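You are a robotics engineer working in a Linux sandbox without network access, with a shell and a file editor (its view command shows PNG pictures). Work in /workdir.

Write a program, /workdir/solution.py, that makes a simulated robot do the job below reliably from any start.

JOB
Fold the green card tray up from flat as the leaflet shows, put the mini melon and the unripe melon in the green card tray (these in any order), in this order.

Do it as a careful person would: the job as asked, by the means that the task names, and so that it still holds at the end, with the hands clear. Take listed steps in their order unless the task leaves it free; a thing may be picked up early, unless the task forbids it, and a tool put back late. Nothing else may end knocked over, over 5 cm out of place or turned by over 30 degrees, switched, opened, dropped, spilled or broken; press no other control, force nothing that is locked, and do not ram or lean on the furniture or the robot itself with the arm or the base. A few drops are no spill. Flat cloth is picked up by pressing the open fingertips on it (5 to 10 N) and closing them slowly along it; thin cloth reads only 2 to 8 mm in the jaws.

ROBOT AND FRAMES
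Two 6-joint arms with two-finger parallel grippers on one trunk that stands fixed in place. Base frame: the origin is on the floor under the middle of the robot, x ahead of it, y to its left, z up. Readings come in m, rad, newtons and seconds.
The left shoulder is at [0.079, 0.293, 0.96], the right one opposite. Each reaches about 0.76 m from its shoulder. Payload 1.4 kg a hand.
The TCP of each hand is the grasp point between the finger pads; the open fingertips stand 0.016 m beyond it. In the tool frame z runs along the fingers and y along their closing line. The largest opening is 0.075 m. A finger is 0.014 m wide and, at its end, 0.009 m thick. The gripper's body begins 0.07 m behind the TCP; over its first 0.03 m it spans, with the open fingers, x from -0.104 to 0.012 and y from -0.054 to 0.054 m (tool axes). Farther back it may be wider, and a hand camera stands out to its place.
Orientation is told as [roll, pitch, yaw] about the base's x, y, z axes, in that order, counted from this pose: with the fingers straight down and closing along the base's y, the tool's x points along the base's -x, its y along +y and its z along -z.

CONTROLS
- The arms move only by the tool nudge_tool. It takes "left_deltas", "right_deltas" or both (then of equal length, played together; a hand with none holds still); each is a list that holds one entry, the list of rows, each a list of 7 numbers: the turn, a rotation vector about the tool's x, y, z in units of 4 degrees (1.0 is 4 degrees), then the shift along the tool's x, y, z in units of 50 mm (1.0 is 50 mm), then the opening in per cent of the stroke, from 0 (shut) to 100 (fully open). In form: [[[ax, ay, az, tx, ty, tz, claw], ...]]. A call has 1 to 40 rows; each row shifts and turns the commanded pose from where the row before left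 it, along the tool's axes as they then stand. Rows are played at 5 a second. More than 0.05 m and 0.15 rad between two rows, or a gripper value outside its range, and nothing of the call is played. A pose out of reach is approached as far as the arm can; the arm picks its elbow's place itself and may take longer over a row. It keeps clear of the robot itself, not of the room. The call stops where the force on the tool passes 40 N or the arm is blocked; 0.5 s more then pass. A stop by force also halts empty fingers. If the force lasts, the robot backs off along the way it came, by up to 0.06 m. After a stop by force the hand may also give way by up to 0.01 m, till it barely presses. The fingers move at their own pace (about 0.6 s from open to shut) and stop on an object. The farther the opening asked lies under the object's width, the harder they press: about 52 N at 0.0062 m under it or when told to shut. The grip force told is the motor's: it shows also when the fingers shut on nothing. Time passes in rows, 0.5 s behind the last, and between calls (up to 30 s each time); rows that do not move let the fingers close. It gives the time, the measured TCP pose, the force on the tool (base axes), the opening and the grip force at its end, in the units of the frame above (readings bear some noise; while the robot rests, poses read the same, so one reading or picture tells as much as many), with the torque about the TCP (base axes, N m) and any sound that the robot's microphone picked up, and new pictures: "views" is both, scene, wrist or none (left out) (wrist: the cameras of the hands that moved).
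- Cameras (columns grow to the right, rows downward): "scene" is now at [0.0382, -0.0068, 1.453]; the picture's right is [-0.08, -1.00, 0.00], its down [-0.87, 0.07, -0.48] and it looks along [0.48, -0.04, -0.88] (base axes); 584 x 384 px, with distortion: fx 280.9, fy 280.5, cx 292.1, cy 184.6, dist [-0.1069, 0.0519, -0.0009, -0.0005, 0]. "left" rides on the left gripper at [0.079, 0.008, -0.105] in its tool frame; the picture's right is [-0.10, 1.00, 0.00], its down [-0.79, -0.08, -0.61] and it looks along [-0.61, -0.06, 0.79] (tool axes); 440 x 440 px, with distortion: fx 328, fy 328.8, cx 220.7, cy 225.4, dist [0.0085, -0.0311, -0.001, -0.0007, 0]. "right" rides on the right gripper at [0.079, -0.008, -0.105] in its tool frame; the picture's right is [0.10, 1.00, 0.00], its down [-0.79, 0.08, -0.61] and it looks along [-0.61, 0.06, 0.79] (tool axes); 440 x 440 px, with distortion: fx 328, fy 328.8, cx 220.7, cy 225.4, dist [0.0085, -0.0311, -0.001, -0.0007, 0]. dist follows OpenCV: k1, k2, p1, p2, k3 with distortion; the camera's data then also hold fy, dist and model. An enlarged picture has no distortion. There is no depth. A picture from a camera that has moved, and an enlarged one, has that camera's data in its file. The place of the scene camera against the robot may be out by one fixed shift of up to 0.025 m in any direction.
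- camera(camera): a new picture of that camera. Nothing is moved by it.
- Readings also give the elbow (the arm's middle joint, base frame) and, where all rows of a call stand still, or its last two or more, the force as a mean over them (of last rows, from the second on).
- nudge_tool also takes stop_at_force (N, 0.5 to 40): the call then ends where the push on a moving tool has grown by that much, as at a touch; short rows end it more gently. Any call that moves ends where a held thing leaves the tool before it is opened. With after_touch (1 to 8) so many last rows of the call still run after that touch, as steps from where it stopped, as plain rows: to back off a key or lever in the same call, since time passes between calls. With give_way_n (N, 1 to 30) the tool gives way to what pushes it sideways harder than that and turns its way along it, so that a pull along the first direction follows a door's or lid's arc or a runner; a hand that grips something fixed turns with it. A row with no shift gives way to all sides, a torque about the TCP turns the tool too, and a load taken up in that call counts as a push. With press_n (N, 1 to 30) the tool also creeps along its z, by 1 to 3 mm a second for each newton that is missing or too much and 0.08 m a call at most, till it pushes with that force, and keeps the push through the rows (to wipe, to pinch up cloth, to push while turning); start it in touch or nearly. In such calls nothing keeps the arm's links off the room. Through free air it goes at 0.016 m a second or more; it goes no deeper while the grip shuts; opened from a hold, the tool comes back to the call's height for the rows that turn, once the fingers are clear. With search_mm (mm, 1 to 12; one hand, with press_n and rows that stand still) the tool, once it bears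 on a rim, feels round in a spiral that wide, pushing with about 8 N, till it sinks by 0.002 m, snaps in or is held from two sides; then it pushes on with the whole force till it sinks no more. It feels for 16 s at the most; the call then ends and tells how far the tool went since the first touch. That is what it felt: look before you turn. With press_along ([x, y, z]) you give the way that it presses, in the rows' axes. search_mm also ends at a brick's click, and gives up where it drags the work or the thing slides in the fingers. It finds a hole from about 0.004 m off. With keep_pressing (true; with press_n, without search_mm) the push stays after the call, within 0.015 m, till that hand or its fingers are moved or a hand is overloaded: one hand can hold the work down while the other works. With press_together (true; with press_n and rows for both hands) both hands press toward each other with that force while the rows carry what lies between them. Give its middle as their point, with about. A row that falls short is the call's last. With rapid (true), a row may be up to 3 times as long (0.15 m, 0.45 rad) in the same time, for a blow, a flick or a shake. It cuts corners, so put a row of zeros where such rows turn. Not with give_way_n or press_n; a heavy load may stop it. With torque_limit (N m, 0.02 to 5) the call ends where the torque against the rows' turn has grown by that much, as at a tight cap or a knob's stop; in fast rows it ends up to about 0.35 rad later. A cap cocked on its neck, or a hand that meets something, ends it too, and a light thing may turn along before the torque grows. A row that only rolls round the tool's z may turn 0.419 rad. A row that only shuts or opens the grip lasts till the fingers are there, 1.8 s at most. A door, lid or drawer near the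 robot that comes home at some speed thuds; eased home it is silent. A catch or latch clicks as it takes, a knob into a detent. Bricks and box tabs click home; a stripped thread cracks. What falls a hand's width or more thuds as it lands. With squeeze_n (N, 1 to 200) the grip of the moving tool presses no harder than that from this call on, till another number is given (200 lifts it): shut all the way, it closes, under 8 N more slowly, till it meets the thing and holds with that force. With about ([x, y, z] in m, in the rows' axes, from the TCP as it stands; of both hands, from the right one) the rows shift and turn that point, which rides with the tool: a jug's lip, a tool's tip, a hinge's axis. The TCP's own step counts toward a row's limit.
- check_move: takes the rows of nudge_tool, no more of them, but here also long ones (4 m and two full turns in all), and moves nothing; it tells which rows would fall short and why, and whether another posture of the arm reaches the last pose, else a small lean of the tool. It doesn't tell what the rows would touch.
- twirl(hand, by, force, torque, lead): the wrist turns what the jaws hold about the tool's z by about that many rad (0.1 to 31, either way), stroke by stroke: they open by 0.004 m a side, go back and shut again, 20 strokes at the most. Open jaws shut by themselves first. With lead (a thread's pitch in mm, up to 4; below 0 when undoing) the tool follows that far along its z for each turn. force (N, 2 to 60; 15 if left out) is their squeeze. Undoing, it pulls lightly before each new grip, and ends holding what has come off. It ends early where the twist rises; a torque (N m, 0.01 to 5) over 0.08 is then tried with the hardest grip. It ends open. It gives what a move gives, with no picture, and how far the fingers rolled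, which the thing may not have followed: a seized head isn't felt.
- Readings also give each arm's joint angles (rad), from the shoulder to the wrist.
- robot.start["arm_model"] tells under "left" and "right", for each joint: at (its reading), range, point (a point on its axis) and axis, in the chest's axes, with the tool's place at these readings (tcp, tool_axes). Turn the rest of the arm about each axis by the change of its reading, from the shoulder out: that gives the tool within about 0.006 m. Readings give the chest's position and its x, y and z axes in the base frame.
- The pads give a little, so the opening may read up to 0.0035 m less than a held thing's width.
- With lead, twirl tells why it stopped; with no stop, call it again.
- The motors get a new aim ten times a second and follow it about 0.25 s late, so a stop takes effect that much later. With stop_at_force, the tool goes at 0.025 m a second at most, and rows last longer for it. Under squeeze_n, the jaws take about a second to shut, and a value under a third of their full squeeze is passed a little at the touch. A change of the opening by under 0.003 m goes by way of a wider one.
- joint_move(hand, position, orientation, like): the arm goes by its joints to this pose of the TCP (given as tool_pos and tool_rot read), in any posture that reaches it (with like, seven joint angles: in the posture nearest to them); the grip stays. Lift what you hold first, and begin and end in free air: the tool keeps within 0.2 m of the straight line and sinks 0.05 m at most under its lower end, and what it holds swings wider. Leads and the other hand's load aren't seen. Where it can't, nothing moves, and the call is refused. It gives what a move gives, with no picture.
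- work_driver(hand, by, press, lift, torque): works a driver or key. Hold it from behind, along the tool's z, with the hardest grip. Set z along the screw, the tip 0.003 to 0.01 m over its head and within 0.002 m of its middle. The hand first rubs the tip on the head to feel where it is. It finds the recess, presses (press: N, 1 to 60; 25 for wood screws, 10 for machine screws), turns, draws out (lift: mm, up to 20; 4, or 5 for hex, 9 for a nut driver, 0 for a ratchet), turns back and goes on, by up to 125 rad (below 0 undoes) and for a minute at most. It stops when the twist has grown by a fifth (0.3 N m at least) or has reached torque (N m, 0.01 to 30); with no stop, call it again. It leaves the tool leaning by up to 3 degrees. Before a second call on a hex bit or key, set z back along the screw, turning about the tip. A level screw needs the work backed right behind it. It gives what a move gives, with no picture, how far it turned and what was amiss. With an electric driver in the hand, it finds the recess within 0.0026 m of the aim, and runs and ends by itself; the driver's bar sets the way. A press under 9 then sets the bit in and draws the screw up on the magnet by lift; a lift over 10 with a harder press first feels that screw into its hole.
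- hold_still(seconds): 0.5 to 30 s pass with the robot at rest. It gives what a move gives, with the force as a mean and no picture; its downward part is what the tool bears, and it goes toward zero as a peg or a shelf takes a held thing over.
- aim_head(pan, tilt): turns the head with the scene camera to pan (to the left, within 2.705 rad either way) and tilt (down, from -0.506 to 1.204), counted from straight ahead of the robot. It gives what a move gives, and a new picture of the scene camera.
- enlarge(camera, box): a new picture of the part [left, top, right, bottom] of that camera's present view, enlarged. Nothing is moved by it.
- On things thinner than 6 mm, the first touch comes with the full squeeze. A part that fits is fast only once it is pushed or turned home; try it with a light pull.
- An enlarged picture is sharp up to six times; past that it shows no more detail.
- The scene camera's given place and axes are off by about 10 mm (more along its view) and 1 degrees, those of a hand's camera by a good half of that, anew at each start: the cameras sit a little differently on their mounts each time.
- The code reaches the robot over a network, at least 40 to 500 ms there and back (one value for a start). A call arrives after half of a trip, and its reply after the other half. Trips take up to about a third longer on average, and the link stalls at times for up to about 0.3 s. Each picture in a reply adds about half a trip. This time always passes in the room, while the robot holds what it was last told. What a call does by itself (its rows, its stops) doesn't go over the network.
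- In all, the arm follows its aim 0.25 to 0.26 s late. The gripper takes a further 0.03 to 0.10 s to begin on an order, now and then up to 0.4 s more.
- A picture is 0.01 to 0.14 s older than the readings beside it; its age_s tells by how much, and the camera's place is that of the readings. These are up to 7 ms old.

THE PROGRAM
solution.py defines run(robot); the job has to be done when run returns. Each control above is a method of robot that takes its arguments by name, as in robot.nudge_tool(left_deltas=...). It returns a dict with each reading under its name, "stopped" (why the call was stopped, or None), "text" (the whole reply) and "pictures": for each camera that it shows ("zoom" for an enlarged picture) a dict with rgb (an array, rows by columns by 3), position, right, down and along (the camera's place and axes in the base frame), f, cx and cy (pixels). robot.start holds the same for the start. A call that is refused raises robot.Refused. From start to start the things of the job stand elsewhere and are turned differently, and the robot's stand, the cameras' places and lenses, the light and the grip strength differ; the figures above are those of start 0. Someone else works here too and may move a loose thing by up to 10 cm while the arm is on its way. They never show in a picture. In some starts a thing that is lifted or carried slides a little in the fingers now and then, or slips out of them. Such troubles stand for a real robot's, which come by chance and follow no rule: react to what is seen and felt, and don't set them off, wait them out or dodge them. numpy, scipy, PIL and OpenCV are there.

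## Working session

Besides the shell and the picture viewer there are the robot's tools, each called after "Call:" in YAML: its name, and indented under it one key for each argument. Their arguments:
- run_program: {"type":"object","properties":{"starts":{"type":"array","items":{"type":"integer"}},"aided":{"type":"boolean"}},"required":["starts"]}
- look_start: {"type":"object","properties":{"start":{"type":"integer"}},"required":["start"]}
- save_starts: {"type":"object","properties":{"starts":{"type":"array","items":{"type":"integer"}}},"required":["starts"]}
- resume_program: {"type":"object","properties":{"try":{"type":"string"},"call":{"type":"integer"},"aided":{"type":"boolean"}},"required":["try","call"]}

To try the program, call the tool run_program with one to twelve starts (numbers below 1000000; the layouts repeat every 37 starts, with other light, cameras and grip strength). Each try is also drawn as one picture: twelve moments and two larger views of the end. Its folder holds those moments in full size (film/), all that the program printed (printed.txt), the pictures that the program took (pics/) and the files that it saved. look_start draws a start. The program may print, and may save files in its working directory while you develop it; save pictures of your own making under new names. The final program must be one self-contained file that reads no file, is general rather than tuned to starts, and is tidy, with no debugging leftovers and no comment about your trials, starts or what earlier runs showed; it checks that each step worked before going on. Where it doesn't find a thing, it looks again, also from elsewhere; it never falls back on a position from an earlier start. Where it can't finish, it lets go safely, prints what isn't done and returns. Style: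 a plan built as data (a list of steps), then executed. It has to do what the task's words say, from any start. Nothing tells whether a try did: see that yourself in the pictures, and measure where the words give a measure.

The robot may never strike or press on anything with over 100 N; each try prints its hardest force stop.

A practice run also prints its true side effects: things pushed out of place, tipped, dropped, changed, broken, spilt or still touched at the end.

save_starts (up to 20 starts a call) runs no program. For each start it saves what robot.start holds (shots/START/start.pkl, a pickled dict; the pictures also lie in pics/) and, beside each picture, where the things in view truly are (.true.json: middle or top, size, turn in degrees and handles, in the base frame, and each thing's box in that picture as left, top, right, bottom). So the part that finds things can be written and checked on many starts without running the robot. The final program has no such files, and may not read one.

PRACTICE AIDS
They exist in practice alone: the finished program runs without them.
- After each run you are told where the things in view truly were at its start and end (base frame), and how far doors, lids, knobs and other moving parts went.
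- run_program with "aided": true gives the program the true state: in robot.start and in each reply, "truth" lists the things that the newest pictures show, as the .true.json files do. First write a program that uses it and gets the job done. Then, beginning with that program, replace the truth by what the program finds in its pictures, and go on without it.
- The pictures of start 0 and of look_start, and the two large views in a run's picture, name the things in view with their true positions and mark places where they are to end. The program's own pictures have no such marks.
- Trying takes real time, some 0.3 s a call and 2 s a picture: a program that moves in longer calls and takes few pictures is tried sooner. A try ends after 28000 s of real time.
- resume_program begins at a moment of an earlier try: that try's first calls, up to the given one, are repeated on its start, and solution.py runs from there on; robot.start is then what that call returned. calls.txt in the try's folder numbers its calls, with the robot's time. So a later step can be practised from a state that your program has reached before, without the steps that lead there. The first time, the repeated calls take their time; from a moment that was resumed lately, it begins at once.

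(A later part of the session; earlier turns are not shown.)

```bash
cd /workdir && cat src/a_arm.py src/b_tray.py src/c_rig.py
```

```text
"""Folds a roll-end card tray up from its flat blank and puts two melons into it."""
from collections import Counter
from contextlib import suppress
from dataclasses import dataclass, field, replace
from functools import partial
from itertools import islice, product
from typing import Callable

import cv2
import numpy as np
from scipy.optimize import least_squares
from scipy.spatial.transform import Rotation

# ------------------------------------------------------------------ geometry
# Vectors lie along an array's last axis, so most functions here take one item or many.

UP = np.array([0.0, 0.0, 1.0])
TOOL_DOWN = np.diag([-1.0, 1.0, -1.0])
TABLE = 0.740


class StepFailed(Exception):
    """A step could not be carried out."""


def each(values):
    """Numbers, made ready to scale as many vectors."""
    return np.asarray(values)[..., None]


def dot(a, b):
    return (a * b).sum(-1)


def length(v):
    return np.linalg.norm(v, axis=-1)


def unit(v):
    return v / each(length(v))


def turn(vector):
    """Rotation matrix of a rotation vector."""
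    return cv2.Rodrigues(np.asarray(vector, float))[0]


def turn_vector(matrix):
    return Rotation.from_matrix(matrix).as_rotvec()


def heading(angle):
    return np.stack([np.cos(angle), np.sin(angle), np.zeros_like(angle)], -1)


def axes(z, x):
    """Tool axes with the fingers along z and the camera's side as near to x as can be."""
    z = unit(z)
    x = unit(x - z * each(dot(x, z)))
    return np.stack([x, np.cross(z, x), z], -1)


# ------------------------------------------------------------------ the arms

ARMS = ("left", "right")
OTHER = {"left": "right", "right": "left"}
MIRROR = {"left": -1, "right": 1}
ARM_BASE = {"left": np.array([0.06, 0.3, 0.96]), "right": np.array([0.06, -0.3, 0.96])}
SHOULDER, UPPER_ARM, FOREARM, WRIST, ELBOW_BEND = 0.02, 0.264, 0.2523, 0.0741, 0.24
WRIST_TO_TCP = np.array([0.0441, 0.0, 0.1662])
JOINT_LOW = np.array([-2.583, -1.536, ELBOW_BEND + 0.1, -1.536, 0.035, -2.01])
JOINT_HIGH = np.array([3.019, 2.059, 3.054, 1.536, 3.107, 2.01])
JOINT_STIFFNESS = np.array([200.0, 200.0, 200.0, 20.0, 20.0, 20.0])
FINGERTIP = np.array([0.0, 0.0, 0.016])
FINGER_WIDTH, FINGER_THICKNESS, FULL_OPENING = 0.014, 0.009, 0.075


@dataclass
class Pose:
    """Place and axes of a hand's TCP, and the opening of its jaws."""
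    p: np.ndarray
    R: np.ndarray
    opening: float = 0.0

    def shifted(self, by):
        return Pose(self.p + by, self.R, self.opening)

    def opened(self, opening):
        return Pose(self.p, self.R, opening)

    @property
    def tip(self):
        return self.p + self.R @ FINGERTIP


def joints_for(arm, pose):
    """The six joint angles that give a pose; not numbers where it is too far."""
    wrist = pose.p - pose.R @ WRIST_TO_TCP - ARM_BASE[arm]
    swing = np.arctan2(wrist[..., 1], wrist[..., 0])
    out, z = heading(swing), pose.R[..., 2]
    yaw = np.arcsin(np.clip(dot(z, heading(swing + np.pi / 2)), -1, 1))
    pitch = np.arctan2(dot(z, out), z[..., 2]) % (2 * np.pi)
    ahead = dot(wrist, out) - SHOULDER - WRIST * np.sin(pitch)
    above = wrist[..., 2] - WRIST * np.cos(pitch)
    cosine = (ahead ** 2 + above ** 2 - UPPER_ARM ** 2 - FOREARM ** 2) / (2 * UPPER_ARM * FOREARM)
    elbow = np.arccos(np.where(np.abs(cosine) <= 1, cosine, np.nan))
    shoulder = np.arctan2(ahead, above) - np.arctan2(FOREARM * np.sin(elbow), UPPER_ARM + FOREARM * cosine)
    unrolled = out * each(np.cos(pitch)) - UP * each(np.sin(pitch))
    roll = np.arctan2(-dot(unrolled, pose.R[..., 1]), dot(unrolled, pose.R[..., 0]))
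    m = MIRROR[arm]
    return np.stack([m * swing, shoulder, elbow + ELBOW_BEND, pitch - shoulder - elbow - ELBOW_BEND,
                     np.pi / 2 - m * yaw, m * roll], -1)


def joint_room(q):
    """How far the nearest joint is from the end of its range."""
    return np.nan_to_num(np.minimum(q - JOINT_LOW, JOINT_HIGH - q).min(-1), nan=-1.0)


def chain(arm, q, opening=0.0):
    """The pose at these joint angles, with a point on each joint's axis and the axes."""
    m, q = MIRROR[arm], np.moveaxis(q, -1, 0)
    out, side = heading(m * q[0]), heading(m * q[0] + np.pi / 2)

    def link(angle):
        return out * each(np.sin(angle)) + UP * each(np.cos(angle))

    pitch, yaw, roll = q[1] + q[2] + q[3], each(m * (np.pi / 2 - q[4])), each(m * q[5])
    shoulder = ARM_BASE[arm] + SHOULDER * out
    elbow = shoulder + UPPER_ARM * link(q[1])
    wrist = elbow + FOREARM * link(q[1] + q[2] - ELBOW_BEND)
    centre = wrist + WRIST * link(pitch)
    unrolled, z = link(pitch + np.pi / 2), link(pitch) * np.cos(yaw) + side * np.sin(yaw)
    R = axes(z, unrolled * np.cos(roll) + np.cross(z, unrolled) * np.sin(roll))
    return (Pose(centre + R @ WRIST_TO_TCP, R, opening),
            np.stack([shoulder - SHOULDER * out, shoulder, elbow, wrist, centre, centre]),
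            np.stack([m * np.cross(out, side), side, side, side, m * unrolled, m * z]))


def pushing_joints(arm, pose, force):
    """The aim under which the soft joints hold this pose and push with the fingertips."""
    q = joints_for(arm, pose)
    _, points, directions = chain(arm, q)
    return q + np.moveaxis(dot(directions, np.cross(pose.tip - points, force)), 0, -1) / JOINT_STIFFNESS


def pushing(arm, pose, force):
    q = pushing_joints(arm, pose, force)
    return pose if np.isnan(q).any() else chain(arm, q, pose.opening)[0]


def raised(arm, q, height):
    """Joint angles on the way up till the fingertips are this high: straight up, else by the shoulder alone."""
    way, pose = [q], chain(arm, q)[0]
    while pose.tip[2] < height and len(way) < 12:
        q = joints_for(arm, pose.shifted(UP * 0.025))
        way.append(q if joint_room(q) > 0.05 else way[-1] - [0, 0.05, 0, 0, 0, 0])
        pose = chain(arm, way[-1])[0]
    return way


def joint_way(corners):
    """Joint angles in small steps along straight lines between the corners."""
    way = [corners[0]]
    for a, b in zip(corners, corners[1:]):
        count = int(np.ceil(np.abs((b - a) / [0.08, 0.08, 0.1, 0.12, 0.12, 0.13]).max()))
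        way += [a + (b - a) * (k + 1) / count for k in range(count)]
    return np.array(way)


def ball_row(start, end, radius, count):
    centres = np.linspace(start, end, count, axis=-2)
    return np.concatenate([centres, np.full_like(centres[..., :1], radius)], -1)


FINGER_BALLS = np.vstack([ball_row((0, 0.0045, 0.010), (0, 0.0045, -0.012), 0.007, 3),
                          ball_row((-0.008, 0.0085, -0.025), (-0.008, 0.0135, -0.06), 0.014, 3),
                          ball_row((-0.02, 0.0075, -0.018), (-0.09, 0.0135, -0.06), 0.012, 5)])
HAND_BALLS = np.vstack([FINGER_BALLS, FINGER_BALLS * [1, -1, 1, 1],
                        *(ball_row((-0.089, y, -0.085), (-0.003, y, -0.085), 0.017, 5) for y in (-0.039, 0, 0.039)),
                        ball_row((0.02, 0, -0.1), (0.06, 0, -0.105), 0.008, 4), [[0.083, 0, -0.11, 0.02]],
                        ball_row((-0.044, 0, -0.11), (-0.044, 0, -0.166), 0.036, 3)])
FINGERS_END, HAND_END = 2 * len(FINGER_BALLS), len(HAND_BALLS)
BALL_SIDES = np.sign(HAND_BALLS[:, 1]) * (np.arange(HAND_END) < FINGERS_END)


def arm_balls(arm, q, opening):
    """Balls (x, y, z, radius) that fill the arm: first the fingers, then the hand's body and the links."""
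    pose, (_, shoulder, elbow, wrist, centre, _), directions = chain(arm, q)
    local = HAND_BALLS[:, :3] + each(each(opening) * BALL_SIDES) * [0, 0.5, 0]
    hand = pose.p[..., None, :] + local @ np.swapaxes(pose.R, -1, -2)
    along = unit(wrist - elbow)
    knee = elbow + 0.06 * (along * np.sin(ELBOW_BEND) + np.cross(along, directions[1]) * np.cos(ELBOW_BEND))
    return np.concatenate([np.concatenate([hand, np.ones_like(hand[..., :1]) * HAND_BALLS[:, 3:]], -1),
                           ball_row(centre, centre - 0.045 * MIRROR[arm] * directions[4], 0.036, 2),
                           ball_row(centre, wrist, 0.04, 3), ball_row(wrist, knee, 0.036, 8),
                           ball_row(knee, elbow, 0.045, 2), ball_row(elbow, shoulder, 0.04, 7)], -2)


def gap_between(a, b):
    """The least gap between two sets of balls."""
    a, b = a.reshape(-1, 4), b.reshape(-1, 4)
    square = each(dot(a[:, :3], a[:, :3])) + dot(b[:, :3], b[:, :3]) - 2 * a[:, :3] @ b[:, :3].T
    return (np.sqrt(np.maximum(square, 0)) - a[:, 3:] - b[:, 3]).min()


def touching(point, R, lead, thickness):
    """The pose in which a fingertip this thick reaches down to a point's height and, along lead, just up to it."""
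    below, ahead = (each(np.abs(way @ R[..., :2]) @ [FINGER_WIDTH / 2, thickness / 2]) for way in (UP, lead))
    return Pose(point - R @ FINGERTIP + UP * below - lead * ahead, R, np.zeros(R.shape[:-2]))


# ------------------------------------------------------------------ the tray
# Tray axes: u along its length, v across, h up. A side is -1 or +1 along u (an end) or v (a long wall).

CARD = 0.003
SIDES = (-1, 1)
HALF_LENGTH, HALF_WIDTH, EAR_HINGE = 0.1233, 0.069, 0.120
WALL, OUTER, STRIP, INNER = 0.0634, 0.063, 0.0068, 0.0595
EAR_OUTLINE = np.array([(0, 0.0025), (0.062, 0.0025), (0.062, 0.047), (0.039, 0.059), (0, 0.0617)])
KEPT_SHARE = 0.6  # of the angle to which a crease is held for a while
CREASES = ([("wall", s) for s in SIDES] + [("ear", e, s) for e in SIDES for s in SIDES]
           + [(name, e) for name in ("outer", "inner") for e in SIDES])


def rectangle(depth, half_width):
    return np.array([(0, -half_width), (depth, -half_width), (depth, half_width), (0, half_width)])


@dataclass
class Tray:
    """Place of the tray and the angle of each crease; "inner" is the sum of an end wall's two top creases."""
    x: float
    y: float
    yaw: float
    angles: dict = field(default_factory=lambda: dict.fromkeys(CREASES, 0.0))

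    @classmethod
    def of(cls, numbers):
        return cls(*numbers[:3], dict(zip(CREASES, numbers[3:])))

    def numbers(self):
        return np.array([self.x, self.y, self.yaw, *(self.angles[crease] for crease in CREASES)])

    def way(self, u, v, h=0.0):
        c, s = np.cos(self.yaw), np.sin(self.yaw)
        return np.array([c * u - s * v, s * u + c * v, h])

    def at(self, u, v, h=0.0):
        return self.way(u, v, h) + [self.x, self.y, TABLE]

    def local(self, point):
        d = point - self.at(0, 0)
        return np.array([d @ self.way(1, 0), d @ self.way(0, 1), d[2]])

    def folded(self, changes):
        return Tray(self.x, self.y, self.yaw, {**self.angles, **changes})

    def degrees(self, *crease):
        return np.degrees(self.angles[crease])

    def distance_to(self, other):
        """About how far the corners of the floor lie from the other's."""
        return np.hypot(self.x - other.x, self.y - other.y) + 0.12 * abs(self.yaw - other.yaw)

    def toward(self, goal, share):
        here = np.array([self.x, self.y, self.yaw])
        return Tray(*here + share * (np.array([goal.x, goal.y, goal.yaw]) - here), self.angles)

    def panels(self):
        """For each panel: a point on its hinge, the way away from the hinge, the way along it, and its outline."""
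        found = {"floor": (self.at(-HALF_LENGTH, 0, CARD / 2), self.way(1, 0), self.way(0, 1),
                           rectangle(2 * HALF_LENGTH, HALF_WIDTH))}
        for s in SIDES:
            angle = self.angles["wall", s]
            rising, inward = self.way(0, s * np.cos(angle), np.sin(angle)), self.way(0, -s * np.sin(angle), np.cos(angle))
            hinge = self.at(0, s * HALF_WIDTH, CARD / 2)
            found["wall", s] = hinge, rising, self.way(1, 0), rectangle(WALL, EAR_HINGE)
            for e in SIDES:
                angle = self.angles["ear", e, s]
                found["ear", e, s] = (hinge + self.way(e * EAR_HINGE, 0),
                                      self.way(e, 0) * np.cos(angle) + inward * np.sin(angle), rising, EAR_OUTLINE)
        for e in SIDES:
            hinge, angle = self.at(e * HALF_LENGTH, 0, CARD / 2), self.angles["outer", e]
            for name, depth, half in (("outer", OUTER, 0.0705), ("strip", STRIP, 0.0645), ("inner", INNER, 0.0645)):
                rising = self.way(e * np.cos(angle), 0, np.sin(angle))
                found[name, e] = hinge, rising, self.way(0, 1), rectangle(depth, half)
                hinge, angle = hinge + depth * rising, angle + self.angles["inner", e] / 2
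        return found

    def corners(self):
        return np.vstack([hinge + outline @ [rising, along] for hinge, rising, along, outline in self.panels().values()])

    def room_for(self, balls, ignoring=()):
        """Each ball's gap to the nearest panel that is not ignored."""
        gaps = []
        for name, (hinge, rising, along, outline) in self.panels().items():
            if name not in ignoring:
                local = (balls[..., :3] - hinge) @ np.column_stack([rising, along, np.cross(rising, along)])
                gaps.append(length(local - np.clip(local, [*outline.min(0), 0], [*outline.max(0), 0])))
        return np.min(gaps, 0) - balls[..., 3] - CARD / 2


HANDY_PLACE = Tray(0.42, 0.03, np.radians(-80))  # where both arms reach all round the tray


# ------------------------------------------------------------------ the robot

ROW_SHIFT, ROW_TURN, ROWS_A_CALL = 0.045, 0.135, 40


def numbers(values):
    return [float(value) for value in values]


class Rig:
    """The robot, its newest readings, and the pose that each hand was last told."""

    def __init__(self, robot):
        self.robot, self.reply, self.clicks = robot, robot.start, 0
        self.told = {arm: self.pose(arm) for arm in ARMS}
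        self.unsure = set(ARMS)

    def pose(self, arm):
        R = Rotation.from_euler("xyz", self.reply[arm + "_tool_rot"]).as_matrix() @ TOOL_DOWN
        return Pose(np.array(self.reply[arm + "_tool_pos"]), R, self.reply[arm + "_gripper_width"])

    def joints(self, arm):
        return np.delete(self.reply[arm + "_joint angles"], 2)

    def balls(self, arm):
        return arm_balls(arm, self.joints(arm), self.pose(arm).opening)

    def call(self, control, **arguments):
        try:
            self.reply = {**self.reply, "stopped": None, "heard": "", **getattr(self.robot, control)(**arguments)}
        except self.robot.Refused as refusal:
            raise StepFailed(f"{control} was refused: {refusal}") from None
        self.clicks += str(self.reply["heard"]).count("click")
        return self.reply

    def play(self, arm, goals, step=ROW_SHIFT, **options):
        """Takes a hand through the poses in straight lines, and tells whether it was stopped."""
        poses = [self.told[arm]]
        for goal in goals:
            start = poses[-1]
            shift, spin = goal.p - start.p, turn_vector(start.R.T @ goal.R)
            count = int(np.ceil(max(np.linalg.norm(shift) / step, np.linalg.norm(spin) / ROW_TURN, 1)))
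            poses += [Pose(start.p + t * shift, start.R @ turn(t * spin), start.opening + t * (goal.opening - start.opening))
                      for t in np.arange(1, count + 1) / count]
        rows = [numbers([*turn_vector(a.R.T @ b.R) / np.radians(4), *a.R.T @ (b.p - a.p) / 0.05,
                         np.clip(100 * b.opening / FULL_OPENING, 0, 100)]) for a, b in zip(poses, poses[1:])]
        for first in range(0, len(rows), ROWS_A_CALL):
            if self.call("nudge_tool", **{arm + "_deltas": [rows[first:first + ROWS_A_CALL]]}, **options)["stopped"]:
                self.told[arm] = self.pose(arm).opened(poses[min(first + ROWS_A_CALL, len(rows))].opening)
                self.unsure.update(ARMS)
                return True
        self.told[arm] = poses[-1]
        return False

    def move(self, arm, goals, step=ROW_SHIFT, **options):
        """The same, for a way on which nothing should stop the hand."""
        if self.play(arm, goals, step, **options):
            raise StepFailed(f"the {arm} hand was stopped: {self.reply['stopped']}")

    def astray(self, arm):
        """Whether a hand in free air is off its aim, as after rows that the robot left out."""
        pose, told = self.pose(arm), self.told[arm]
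        return length(pose.p - told.p) > 0.008 or length(turn_vector(pose.R.T @ told.R)) > 0.05

    def resettle(self, arm):
        """After a stop or a press the robot's own aim for the hand is not known; this sets it anew, in free air."""
        if arm in self.unsure or self.astray(arm):
            pose = self.pose(arm).opened(self.told[arm].opening)
            self.call("joint_move", hand=arm, position=numbers(pose.p), like=self.reply[arm + "_joint angles"],
                      orientation=numbers(Rotation.from_matrix(pose.R @ TOOL_DOWN).as_euler("xyz")))
            self.told[arm] = pose
            self.unsure.discard(arm)

    def touch_down(self, arm, pose, above=0.004):
        """Lowers a hand toward a pose and on, till it no longer follows; gives the height of the touch, if any.

        The force reading is too rough for a light touch, the position reading is not.
        """
        self.move(arm, [pose.shifted(UP * above)], step=0.01)
        for depth in np.arange(0.008 - above, 0.016, 0.005):
            told, height = self.told[arm].p[2], self.pose(arm).p[2]
            self.move(arm, [pose.shifted(-UP * depth)], step=0.005)
            if height - self.pose(arm).p[2] < 0.6 * (told - self.told[arm].p[2]):
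                return self.pose(arm).p[2] + 0.25 * (self.pose(arm).p[2] - self.told[arm].p[2] - 0.0015)
        return None

    def bear_down(self, arm, force):
        """A hand that touches presses straight down, and keeps on pressing till it is moved."""
        self.play(arm, [self.told[arm]] * 8, press_n=force, keep_pressing=True, press_along=numbers(-self.told[arm].R[2]))
        self.told[arm] = self.pose(arm).opened(self.told[arm].opening)
        self.unsure.add(arm)

    def wait(self, seconds):
        self.call("hold_still", seconds=seconds)
```

```bash
cd /workdir && cat src/d_plan.py
```

```text
# ------------------------------------------------------------------ strokes, and postures for them

DEPTH = 0.015  # how far a fingertip reaches past the edge of the card that it pushes
ARM_GAP = 0.04  # by the balls; any nearer and the robot holds its arms apart
SHOULDER_PLATE = np.array([[-0.2, -0.45, 0.84], [0.165, 0.45, 0.895]])
MELON_LONG, MELON_WIDE = 0.0395, 0.027  # half axes
EAR_AIM = 158
NO_SHIFT = [(np.zeros(3), 0)]
LEADING_ROLLS = [(90, 0), (120, 0.1), (150, 0.1), (180, 0), (210, 0.1), (240, 0.1), (270, 0)]


@dataclass
class Waypoint:
    """Where the shut fingertips meet the card, the way they lead, and their push on it."""
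    point: np.ndarray
    lead: np.ndarray = field(default_factory=lambda: np.zeros(3))
    force: np.ndarray = field(default_factory=lambda: np.zeros(3))

    def pose(self, R):
        return touching(self.point, R, self.lead, 2 * FINGER_THICKNESS)


@dataclass
class Pinch(Waypoint):
    """The same for one finger, while the other stands so far outward, to back a wall from outside."""
    span: float = 0.0

    def pose(self, R):
        finger, outward = touching(self.point, R, self.lead, FINGER_THICKNESS), -self.lead
        across = R[..., 1] * each(np.sign(R[..., 1] @ outward))
        pad = finger.tip + across * FINGER_THICKNESS / 2
        corner = FINGER_WIDTH / 2 * np.abs(R[..., 0] @ outward) + DEPTH * np.maximum(R[..., 2] @ outward, 0)
        opening = np.clip((self.span + corner - (pad - self.point) @ outward) / (across @ outward), 0, FULL_OPENING)
        return Pose(finger.p + across * each(FINGER_THICKNESS + opening) / 2, R, opening)


@dataclass
class Grip(Waypoint):
    """The jaws round a point, or so far short of it; what they hold has turned by spin since the stroke began."""
    opening: float = 0.0
    short: float = 0.0
    spin: float = 0.0

    def pose(self, R):
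        R = turn(UP * self.spin) @ R
        return Pose(self.point - R[..., 2] * self.short, R, np.full(R.shape[:-2], self.opening))


@dataclass
class Grasp(Grip):
    """The same round a melon with this long axis. A lower finger passes close by it, to keep off the ground."""
    axis: np.ndarray = None

    def pose(self, R):
        width = 2 * np.sqrt(MELON_WIDE ** 2 + (MELON_LONG ** 2 - MELON_WIDE ** 2) * (R[..., 1] @ self.axis) ** 2)
        bias = np.maximum((self.opening - width) / 2 - 0.003, 0) * np.clip(R[..., 2, 1] / 0.6, -1, 1)
        return Pose(super().pose(R).p + R[..., 1] * each(bias), R, np.maximum(self.opening, width))


@dataclass
class Stroke:
    """One push on a panel, and the ways to set the hand for it, each a list of (choice, cost).

    Shifts move the whole path; leans tilt the top of the hand outward and sideways; rolls turn its camera
    side from outward, in degrees. The hand keeps clear of the trays, but for the panels that it touches.
    The toll is a further cost, of the tool's axes.
    """
    path: list
    outward: np.ndarray
    shifts: list
    back_leans: list
    side_leans: list
    rolls: list
    trays: list
    touches: tuple = ()
    margin: float = 0.002
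    toll: Callable = lambda R: 0

    def options(self):
        choices = list(product(self.shifts, self.back_leans, self.side_leans, self.rolls))
        shift, back, side, roll = (np.array([choice[k][0] for choice in choices]) for k in range(4))
        along, roll = np.cross(UP, self.outward), each(np.radians(roll))
        R = axes(-UP - each(back) * self.outward - each(side) * along, self.outward * np.cos(roll) + along * np.sin(roll))
        return R, shift, np.array([sum(cost for _, cost in choice) for choice in choices], float) + self.toll(R)


@dataclass
class Posture:
    """An arm's way to do a stroke: the tool's axes, and the shift of the path."""
    arm: str
    R: np.ndarray
    shift: np.ndarray
    path: list

    def shifted(self, by):
        return replace(self, shift=self.shift + by)

    def pose(self, index):
        return self.path[index].pose(self.R).shifted(self.shift)

    def aims(self):
        return [pushing(self.arm, self.pose(index), way.force) for index, way in enumerate(self.path)]


def both_ways(*choices):
    return sorted({(s * value, cost) for value, cost in choices for s in SIDES})


def along_hinge(outward, *choices):
    return [(np.cross(UP, outward) * place, cost) for place, cost in both_ways(*choices)]


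def hold_down(tray, spots, toward, trays):
    """The holding hand presses on the floor, best pointing a little toward the other hand's push."""
    return Stroke([Waypoint(tray.at(0, 0, CARD))], -toward, [(tray.way(u, v), 0) for u, v in spots],
                  [(0.22, 0), (0.1, 0.5), (-0.05, 1.2)], both_ways((0, 0), (0.15, 0.3)),
                  [(roll, 0) for roll in range(0, 360, 30)], trays, margin=0.016)


def wall_hold(tray, side, trays):
    spots = [(u, -v * side) for u in (-0.085, -0.045, 0.0, 0.045, 0.085) for v in (0.0, 0.025)]
    return hold_down(tray, spots, tray.way(0, side), trays)


def end_hold(tray, end, trays):
    return hold_down(tray, [(-end * u, 0) for u in (0, 0.04, 0.08)], tray.way(end, 0), trays)


def floor_drag(tray, goal):
    """The fingertips on the floor slide the flat tray; the soft wrist trails by some way, and cannot turn it."""
    way = goal.at(0, 0) - tray.at(0, 0)
    path = [Waypoint(tray.at(0, 0, CARD) + t * (way + 0.02 * unit(way))) for t in np.linspace(0, 1, 5)]
    leans = both_ways((0, 0), (0.14, 0.2), (0.27, 0.6))
    return Stroke(path, unit(way), [(tray.way(u, 0), abs(u) * 4) for u in (-0.08, -0.04, 0, 0.04, 0.08)], leans, leans,
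                  [(roll, 0) for roll in range(0, 360, 45)], [])


def wall_carry(tray, goal, side):
    """The jaws on a standing wall slide and turn the tray; they lean inward, which leaves the crease as it is."""
    path = [Grip(tray.toward(goal, t).at(0, side * HALF_WIDTH, WALL - 0.006), spin=t * (goal.yaw - tray.yaw), opening=0.04)
            for t in np.linspace(0, 1, 9)]
    return Stroke(path, tray.way(0, side), NO_SHIFT, [(-0.08, 0), (-0.16, 0.4)], both_ways((0, 0), (0.2, 0.1), (0.4, 0.4)),
                  [(90, 0), (270, 0)], [])


def edge_lift(tray, crease):
    """The first lift of a flat panel. The fingertips press level on its cut edge, about as hard as would
    buckle it, so that little friction is needed to carry the edge up."""
    kind, side = crease
    if kind == "wall":
        outward, hinge, reach, presses, top = tray.way(0, side), tray.at(0, side * HALF_WIDTH), WALL, [12, 12.5, 12, 9], 50
        shifts, touches = along_hinge(outward, (0, 0), (0.025, 0), (0.05, 0), (0.08, 0)), (crease,)
    else:
        outward, hinge, reach, presses, top = tray.way(side, 0), tray.at(side * HALF_LENGTH, 0), OUTER + STRIP + INNER, [9, 5, 4, 4], 40
        shifts, touches = along_hinge(outward, (0, 0)), (("inner", side), ("outer", side))
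    path = [Waypoint(hinge + reach * outward * np.cos(a) + UP * (reach * np.sin(a) - np.interp(a, [0.3, 1.0], [0, 0.008])), -outward,
                     UP * np.interp(a, [0, 0.15], [0, 1.5]) - outward * np.interp(a, [0, 0.35, 0.6, 1.0], presses))
            for a in np.radians(np.linspace(0, top, 13))]
    return Stroke(path, outward, shifts, [(-0.1, 0), (-0.2, 0.8)], both_ways((0, 0), (0.13, 0.2), (0.26, 0.6)),
                  [(90, 0), (270, 0)], [tray], touches)


def wall_fold(tray, side):
    """A long wall is pushed up and on over, nearly onto the floor."""
    outward, hinge, first, path = tray.way(0, side), tray.at(0, side * HALF_WIDTH), tray.angles["wall", side], []
    for a in np.linspace(first, np.radians(158), 22):
        if a < np.pi / 2:
            out, height = WALL * np.cos(a) + CARD / 2 * np.sin(a), max(0.0, WALL * np.sin(a) - 0.014)
        else:
            radius = WALL - 0.0155
            out, height = radius * np.cos(a) + CARD / 2 * np.sin(a), radius * np.sin(a) + CARD / 2 * (1 - np.cos(a))
        edgewise, across = np.interp(a, [0.6, 1.2], [7, 0]), np.interp(a - first, [0, 0.3], [0, 7])
        force = UP * (across * np.cos(a) - edgewise * np.sin(a)) - outward * (edgewise * np.cos(a) + across * np.sin(a))
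        path.append(Waypoint(hinge + outward * out + UP * height, -outward, force))
    return Stroke(path, outward, along_hinge(outward, (0, 0), (0.035, 0), (0.07, 0), (0.1, 0.2)),
                  [(0.08, 0), (-0.05, 0.4), (-0.18, 1.2)], both_ways((0, 0), (0.2, 0.1), (0.4, 0.5)), LEADING_ROLLS,
                  [tray, tray.folded({("wall", side): np.pi / 2})], (("wall", side), ("ear", -1, side), ("ear", 1, side)))


def ear_path(tray, end, side, last, push):
    """Round an ear's hinge to an angle: at first low and far out, or the wall would tip and dig the ear into the flap."""
    crease, path = ("ear", end, side), []
    first = tray.angles[crease]
    for a in np.linspace(first, last, int(abs(last - first) / 0.14) + 3):
        radius, height = (np.interp(np.degrees(a), [20, 90], values) for values in ([0.05, 0.04], [0.032, 0.047]))
        hinge, away, rising, _ = tray.folded({crease: a}).panels()[crease]
        lead = unit(np.cross(UP, away)) * -end * side * np.sign(last - first)
        path.append(Waypoint(hinge + away * radius + rising * height - lead * CARD / 2, lead, lead * np.interp(abs(a - first), [0, 0.4], [0, push])))
    return path


def ear_turn(tray, end, side):
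    """An ear is taken nearly onto its long wall; one that was there before and sprang back too far is taken farther."""
    angle = np.degrees(tray.angles["ear", end, side])
    last = EAR_AIM if angle < 45 else min(EAR_AIM + (88 - angle) / KEPT_SHARE, 172)
    return Stroke(ear_path(tray, end, side, np.radians(last), 3), tray.way(end, 0), NO_SHIFT, both_ways((0, 0), (0.17, 0.1), (0.34, 0.4)),
                  [(0, 0), (end * side * 0.17, 0.3), (end * side * 0.34, 1.0)], [(180 - end * side * twist, abs(twist - 10) / 40) for twist in (-30, -15, 0, 15, 30, 45)],
                  [tray], (("ear", end, side), ("wall", side)))


def ear_ease(tray, end, side):
    """An ear that stands too far in would catch the inner wall, and is pushed back."""
    return Stroke(ear_path(tray, end, side, min(np.radians(80), tray.angles["ear", end, side] - 0.1), 1), tray.way(end, 0), NO_SHIFT,
                  both_ways((0, 0), (0.17, 0.1), (0.34, 0.4)), both_ways((0, 0), (0.17, 0.3), (0.34, 1.0)), LEADING_ROLLS,
                  [tray], (("ear", end, side), ("wall", side)))


def wall_nudge(tray, side):
    """A long wall that has sagged is pushed upright, till its ears touch the floor."""
    outward, hinge = tray.way(0, side), tray.at(0, side * HALF_WIDTH, CARD / 2)
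    path = [Waypoint(hinge + (WALL - DEPTH) * UP * np.sin(a) + outward * (WALL * np.cos(a) + CARD / 2), -outward, -outward * push)
            for a, push in np.linspace((tray.angles["wall", side], 0), (np.radians(95), 3), 5)]
    return Stroke(path, outward, along_hinge(outward, (0.03, 0), (0.065, 0), (0.1, 0)), both_ways((0, 0), (0.17, 0.1), (0.34, 0.4)),
                  both_ways((0, 0), (0.2, 0.1), (0.4, 0.5)), LEADING_ROLLS, [tray], (("wall", side), ("ear", -1, side), ("ear", 1, side)))


def flap_raise(tray, end):
    """An end flap is pushed up by its free edge until the outer wall stands against the ears."""
    outward, hinge, path = tray.way(end, 0), tray.at(end * HALF_LENGTH, 0), []
    first = np.array([tray.angles["outer", end], tray.angles["inner", end]])
    last = np.array([np.radians(92), max(first[1], np.radians(35))])
    for t in np.linspace(0, 1, 20):
        outer, inner = first + t * (last - first)
        start, rising, _, _ = tray.folded({("outer", end): outer, ("inner", end): inner}).panels()["inner", end]
        edge = start + INNER * rising
        out, height = (edge - hinge) @ outward, edge[2] - TABLE - 0.017
        if rising @ outward < 0:
            out -= 0.017 * (rising @ outward) / rising[2]
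        path.append(Waypoint(hinge + outward * (out + CARD / 2) + UP * max(height, 0.0), -outward,
                             outward * -np.interp(t, [0, 0.15, 0.6], [2, 4.5, 2.5])))
    return Stroke(path, outward, NO_SHIFT, [(0.08, 0), (-0.05, 0.4), (-0.18, 1.2)],
                  both_ways((0, 0), (0.2, 0.1), (0.4, 0.5)), LEADING_ROLLS,
                  [tray, tray.folded({("outer", end): last[0], ("inner", end): last[1]})],
                  (("outer", end), ("strip", end), ("inner", end)))


def flap_roll(tray, end):
    """With open jaws: one finger rolls the inner wall over the ears and most of the way down, the other backs the outer wall."""
    outward, hinge, path = tray.way(end, 0), tray.at(end * HALF_LENGTH, 0), []
    first = tray.angles["outer", end], tray.angles["inner", end]
    standing = np.radians(92), max(first[1], np.radians(35))
    for outer, inner in np.vstack([np.linspace(first, standing, 8, endpoint=False), np.linspace(standing, np.radians([90, 152]), 21)]):
        start, rising, _, _ = tray.folded({("outer", end): outer, ("inner", end): inner}).panels()["inner", end]
        slope = outer + inner
        face = outward * np.sin(slope) - UP * np.cos(slope)
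        point = start + rising * INNER + face * CARD / 2 - (UP if slope < np.pi / 2 else rising) * 0.016
        if slope > np.pi:
            point = point - outward * FINGER_THICKNESS - rising * np.interp(np.degrees(slope), [200, 242], [FINGER_THICKNESS, -0.003])
        span = (hinge - point) @ outward + CARD / 2 + np.interp(slope, np.radians([120, 192, 215]), [0.1, 0.04, 0])
        path.append(Pinch(point, -outward, -face * np.interp(slope, [sum(first), 2.0, 3.3, 3.8], [0, 3, 5, 0]), span))
    return Stroke(path, outward, NO_SHIFT, [(0, 0), (-0.1, 0.6), (0.1, 0.6)], both_ways((0, 0), (0.17, 0.1), (0.34, 0.5)),
                  [(90, 0), (270, 0)], [tray.folded({("outer", end): np.pi / 2, ("inner", end): np.pi})],
                  (("outer", end), ("strip", end), ("inner", end), ("ear", end, -1), ("ear", end, 1)))


def top_press(tray, end):
    """A press on top of a rolled end wall sends its tabs home."""
    path = [Waypoint(tray.at(end * (HALF_LENGTH - 0.004), 0, OUTER + 0.005), force=-UP * force) for force in (0, 6, 12, 18, 18)]
    return Stroke(path, tray.way(end, 0), NO_SHIFT, both_ways((0, 0), (0.1, 0.5)), both_ways((0, 0), (0.17, 0.3)),
                  [(roll, 0.3 * (roll % 180 == 0)) for roll in range(0, 360, 90)], [])


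def melon_grasp(melon, arm, short, like=None):
    """The jaws close across a melon. The hand leans, and stops short of its middle, as far as the reach requires."""
    axis, outward = heading(melon.yaw), unit((melon.centre - ARM_BASE[arm]) * [1, 1, 0])
    path = [Grasp(melon.centre + UP * 0.002, opening=opening, short=short + more, axis=axis)
            for more, opening in ((0.1, FULL_OPENING), (0.045, FULL_OPENING), (0, FULL_OPENING), (0, 0))]

    def toll(R):
        return (R[..., 1] @ axis / 0.4) ** 2 + (short / 0.012) ** 2 + (0 if like is None else 5 * (3 - (R * like).sum((1, 2))))

    return Stroke(path, outward, NO_SHIFT, [(-np.tan(tilt), tilt ** 2) for tilt in np.radians([0, 12, 22, 30, 36, 41, 45, 48, 51, 54, 57, 60])],
                  both_ways((0, 0), (0.25, 0.1), (0.5, 0.4)), [(roll, 0) for roll in range(0, 360, 12)], [], toll=toll)


def melon_lay(tray, melon, held, cost):
    """A held melon is laid about level, where and as it is to lie."""
    path = [Grip(melon.centre, opening=held.width + 0.014, short=held.short + more) for more in (0.05, 0)]
    leans = [(-np.tan(held.pitch + tilt), toll) for tilt, toll in both_ways((0, 0), (0.2, 0.2), (0.4, 0.7), (0.6, 1.5)) if abs(held.pitch + tilt) < 1.2]
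    return Stroke(path, heading(melon.yaw), [(np.zeros(3), cost)], leans, both_ways((0, 0), (0.2, 0.3)), [(0, 0)], [tray], margin=0.008)


@dataclass
class Held:
    """A melon in the jaws: how far beyond the TCP it is, and the pitch of its long axis from the tool's x toward z."""
    name: str
    arm: str
    width: float
    short: float
    pitch: float


@dataclass
class Leaflet:
    """The leaflet, leaning back from the middle of its foot."""
    foot: np.ndarray
    back: np.ndarray

    def room_for(self, balls):
        d = balls[..., :3] - self.foot
        behind, beside, height = d @ self.back, np.abs(d @ np.cross(UP, self.back)) - 0.21, d[..., 2]
        before = np.maximum.reduce([height * 0.588 - behind * 0.809, height - 0.265, behind - 0.2, -behind])
        return np.where(np.minimum(before, beside) > 0, np.hypot(before, beside), np.maximum(before, beside)) - balls[..., 3]


@dataclass
class Melon:
    """A melon's middle, and the direction of its long axis."""
    centre: np.ndarray
    yaw: float

    def balls(self):
        reach = heading(self.yaw) * (MELON_LONG - MELON_WIDE)
        return ball_row(self.centre - reach, self.centre + reach, MELON_WIDE, 3)

    def room_for(self, balls):
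        d, axis = balls[..., :3] - self.centre, heading(self.yaw)
        along = np.clip(d @ axis, MELON_WIDE - MELON_LONG, MELON_LONG - MELON_WIDE)
        return length(d - each(along) * axis) - MELON_WIDE - balls[..., 3]


class Ground:
    """The table and the melons' low rest, for fingertips that are not to touch them."""

    @staticmethod
    def room_for(balls):
        return 2 * (balls[..., 2] - balls[..., 3] - TABLE)


def room_in_scene(balls, obstacles):
    """The least gap of an arm to the table, the robot's shoulder plate and the things that stand about."""
    body, hand = balls[..., FINGERS_END:, :], balls[..., :HAND_END + 5, :]
    plate = length(hand[..., :3] - np.clip(hand[..., :3], *SHOULDER_PLATE)) - hand[..., 3] - 0.015
    gaps = [body[..., 2] - body[..., 3] - TABLE, plate, *(thing.room_for(balls) for thing in obstacles)]
    return np.min([gap.min(-1) for gap in gaps], 0)


class Postures:
    """All the ways in which an arm can do a stroke, the cheapest first; tight spots add to the cost."""

    def __init__(self, arm, stroke, obstacles):
        R, shift, cost = stroke.options()
        self.arm, self.path = arm, stroke.path
        self.keys = [self.path[i] for i in np.unique(np.linspace(0, len(self.path) - 1, 5).round().astype(int))]
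        poses = [key.pose(R).shifted(shift) for key in self.keys]
        q = np.stack([joints_for(arm, pose) for pose in poses], 1)
        aims = np.stack([pushing_joints(arm, pose, key.force) for pose, key in zip(poses, self.keys)], 1)
        above = np.stack([joints_for(arm, poses[i].shifted(UP * 0.04 - self.keys[i].lead * 0.015)) for i in (0, -1)], 1)
        room = joint_room(np.hstack([q, aims, above])).min(1)
        openings = np.stack([pose.opening for pose in poses], 1)
        R, shift, cost, q, aims, openings, room = (values[room > 0.03] for values in (R, shift, cost, q, aims, openings, room))
        balls = arm_balls(arm, q, openings)
        clear = room_in_scene(balls, obstacles).min(1)
        card = np.ones(len(cost))
        for tray in stroke.trays:
            card = np.minimum(card, tray.room_for(balls[..., :HAND_END, :], ("floor", *stroke.touches)).min((1, 2)))
        cost += 4 * np.maximum(0.25 - room, 0) + 50 * np.maximum(0.03 - clear, 0) + 100 * np.maximum(stroke.margin - card, 0)
        order = [i for i in np.argsort(cost) if clear[i] > 0.008 and card[i] > stroke.margin - 0.006]
        self.R, self.shift, self.cost = R[order], shift[order], cost[order]
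        self.balls = arm_balls(arm, aims[order], openings[order])
        centres, radii = self.balls[..., :3], self.balls[..., 3:]
        self.terms = np.concatenate([self.balls, each(dot(centres, centres)) - radii ** 2, radii ** 0], -1).astype(np.float32)

    def __len__(self):
        return len(self.cost)

    def __getitem__(self, i):
        return Posture(self.arm, self.R[i], self.shift[i], self.path)

    def nearer_than(self, gap, balls, chosen):
        """Which of the chosen postures come nearer than this to the balls; (distance^2 - radii^2) as one product."""
        centres, radii = balls[:, :3], balls[:, 3:] + gap
        terms = np.hstack([-2 * centres, -2 * radii, radii ** 0, each(dot(centres, centres)) - radii ** 2]).astype(np.float32)
        near = terms @ self.terms[chosen].reshape(-1, 6).T
        return near.min(0).reshape(-1, len(self.keys) * len(balls)).min(1) < 0

    def best_beside(self, spot, balls, gap=ARM_GAP, limit=np.inf):
        """(cost, index) of the best posture beside an arm that holds the tray at a spot; twisting it costs."""
        twist = np.max([np.abs(np.cross(key.point + self.shift - spot, key.force)[:, 2]) for key in self.keys], 0)
        cost = self.cost + 3 * twist ** 2
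        chosen = np.flatnonzero(cost < limit)
        chosen = chosen[~self.nearer_than(gap, balls, chosen)]
        cost = cost[chosen] + 0.4 * self.nearer_than(gap + 0.014, balls, chosen)
        return (cost.min(), chosen[cost.argmin()]) if len(chosen) else (np.inf, None)


def plan_hold(holding, stroke, obstacles):
    """The cost of the best way for one arm to hold the tray while the other does a stroke, and that hold."""
    best = np.inf, None
    for arm in ARMS:
        if postures := Postures(arm, stroke, obstacles):
            holds = Postures(OTHER[arm], holding, obstacles)
            for i, cost in enumerate(holds.cost):
                if cost + postures.cost[0] < best[0]:
                    cost += postures.best_beside(holds.path[0].point + holds.shift[i], holds.balls[i, 0], limit=best[0] - cost)[0]
                    if cost < best[0]:
                        best = cost, holds[i]
    return best


def plan_alone(choices, obstacles):
    """The cost of the best of some (arm, stroke) choices, for an arm that works alone, and its posture."""
    options = [postures for arm, stroke in choices if (postures := Postures(arm, stroke, obstacles))]
    return min(((postures.cost[0], postures[0]) for postures in options), key=lambda option: option[0], default=(np.inf, None))
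```

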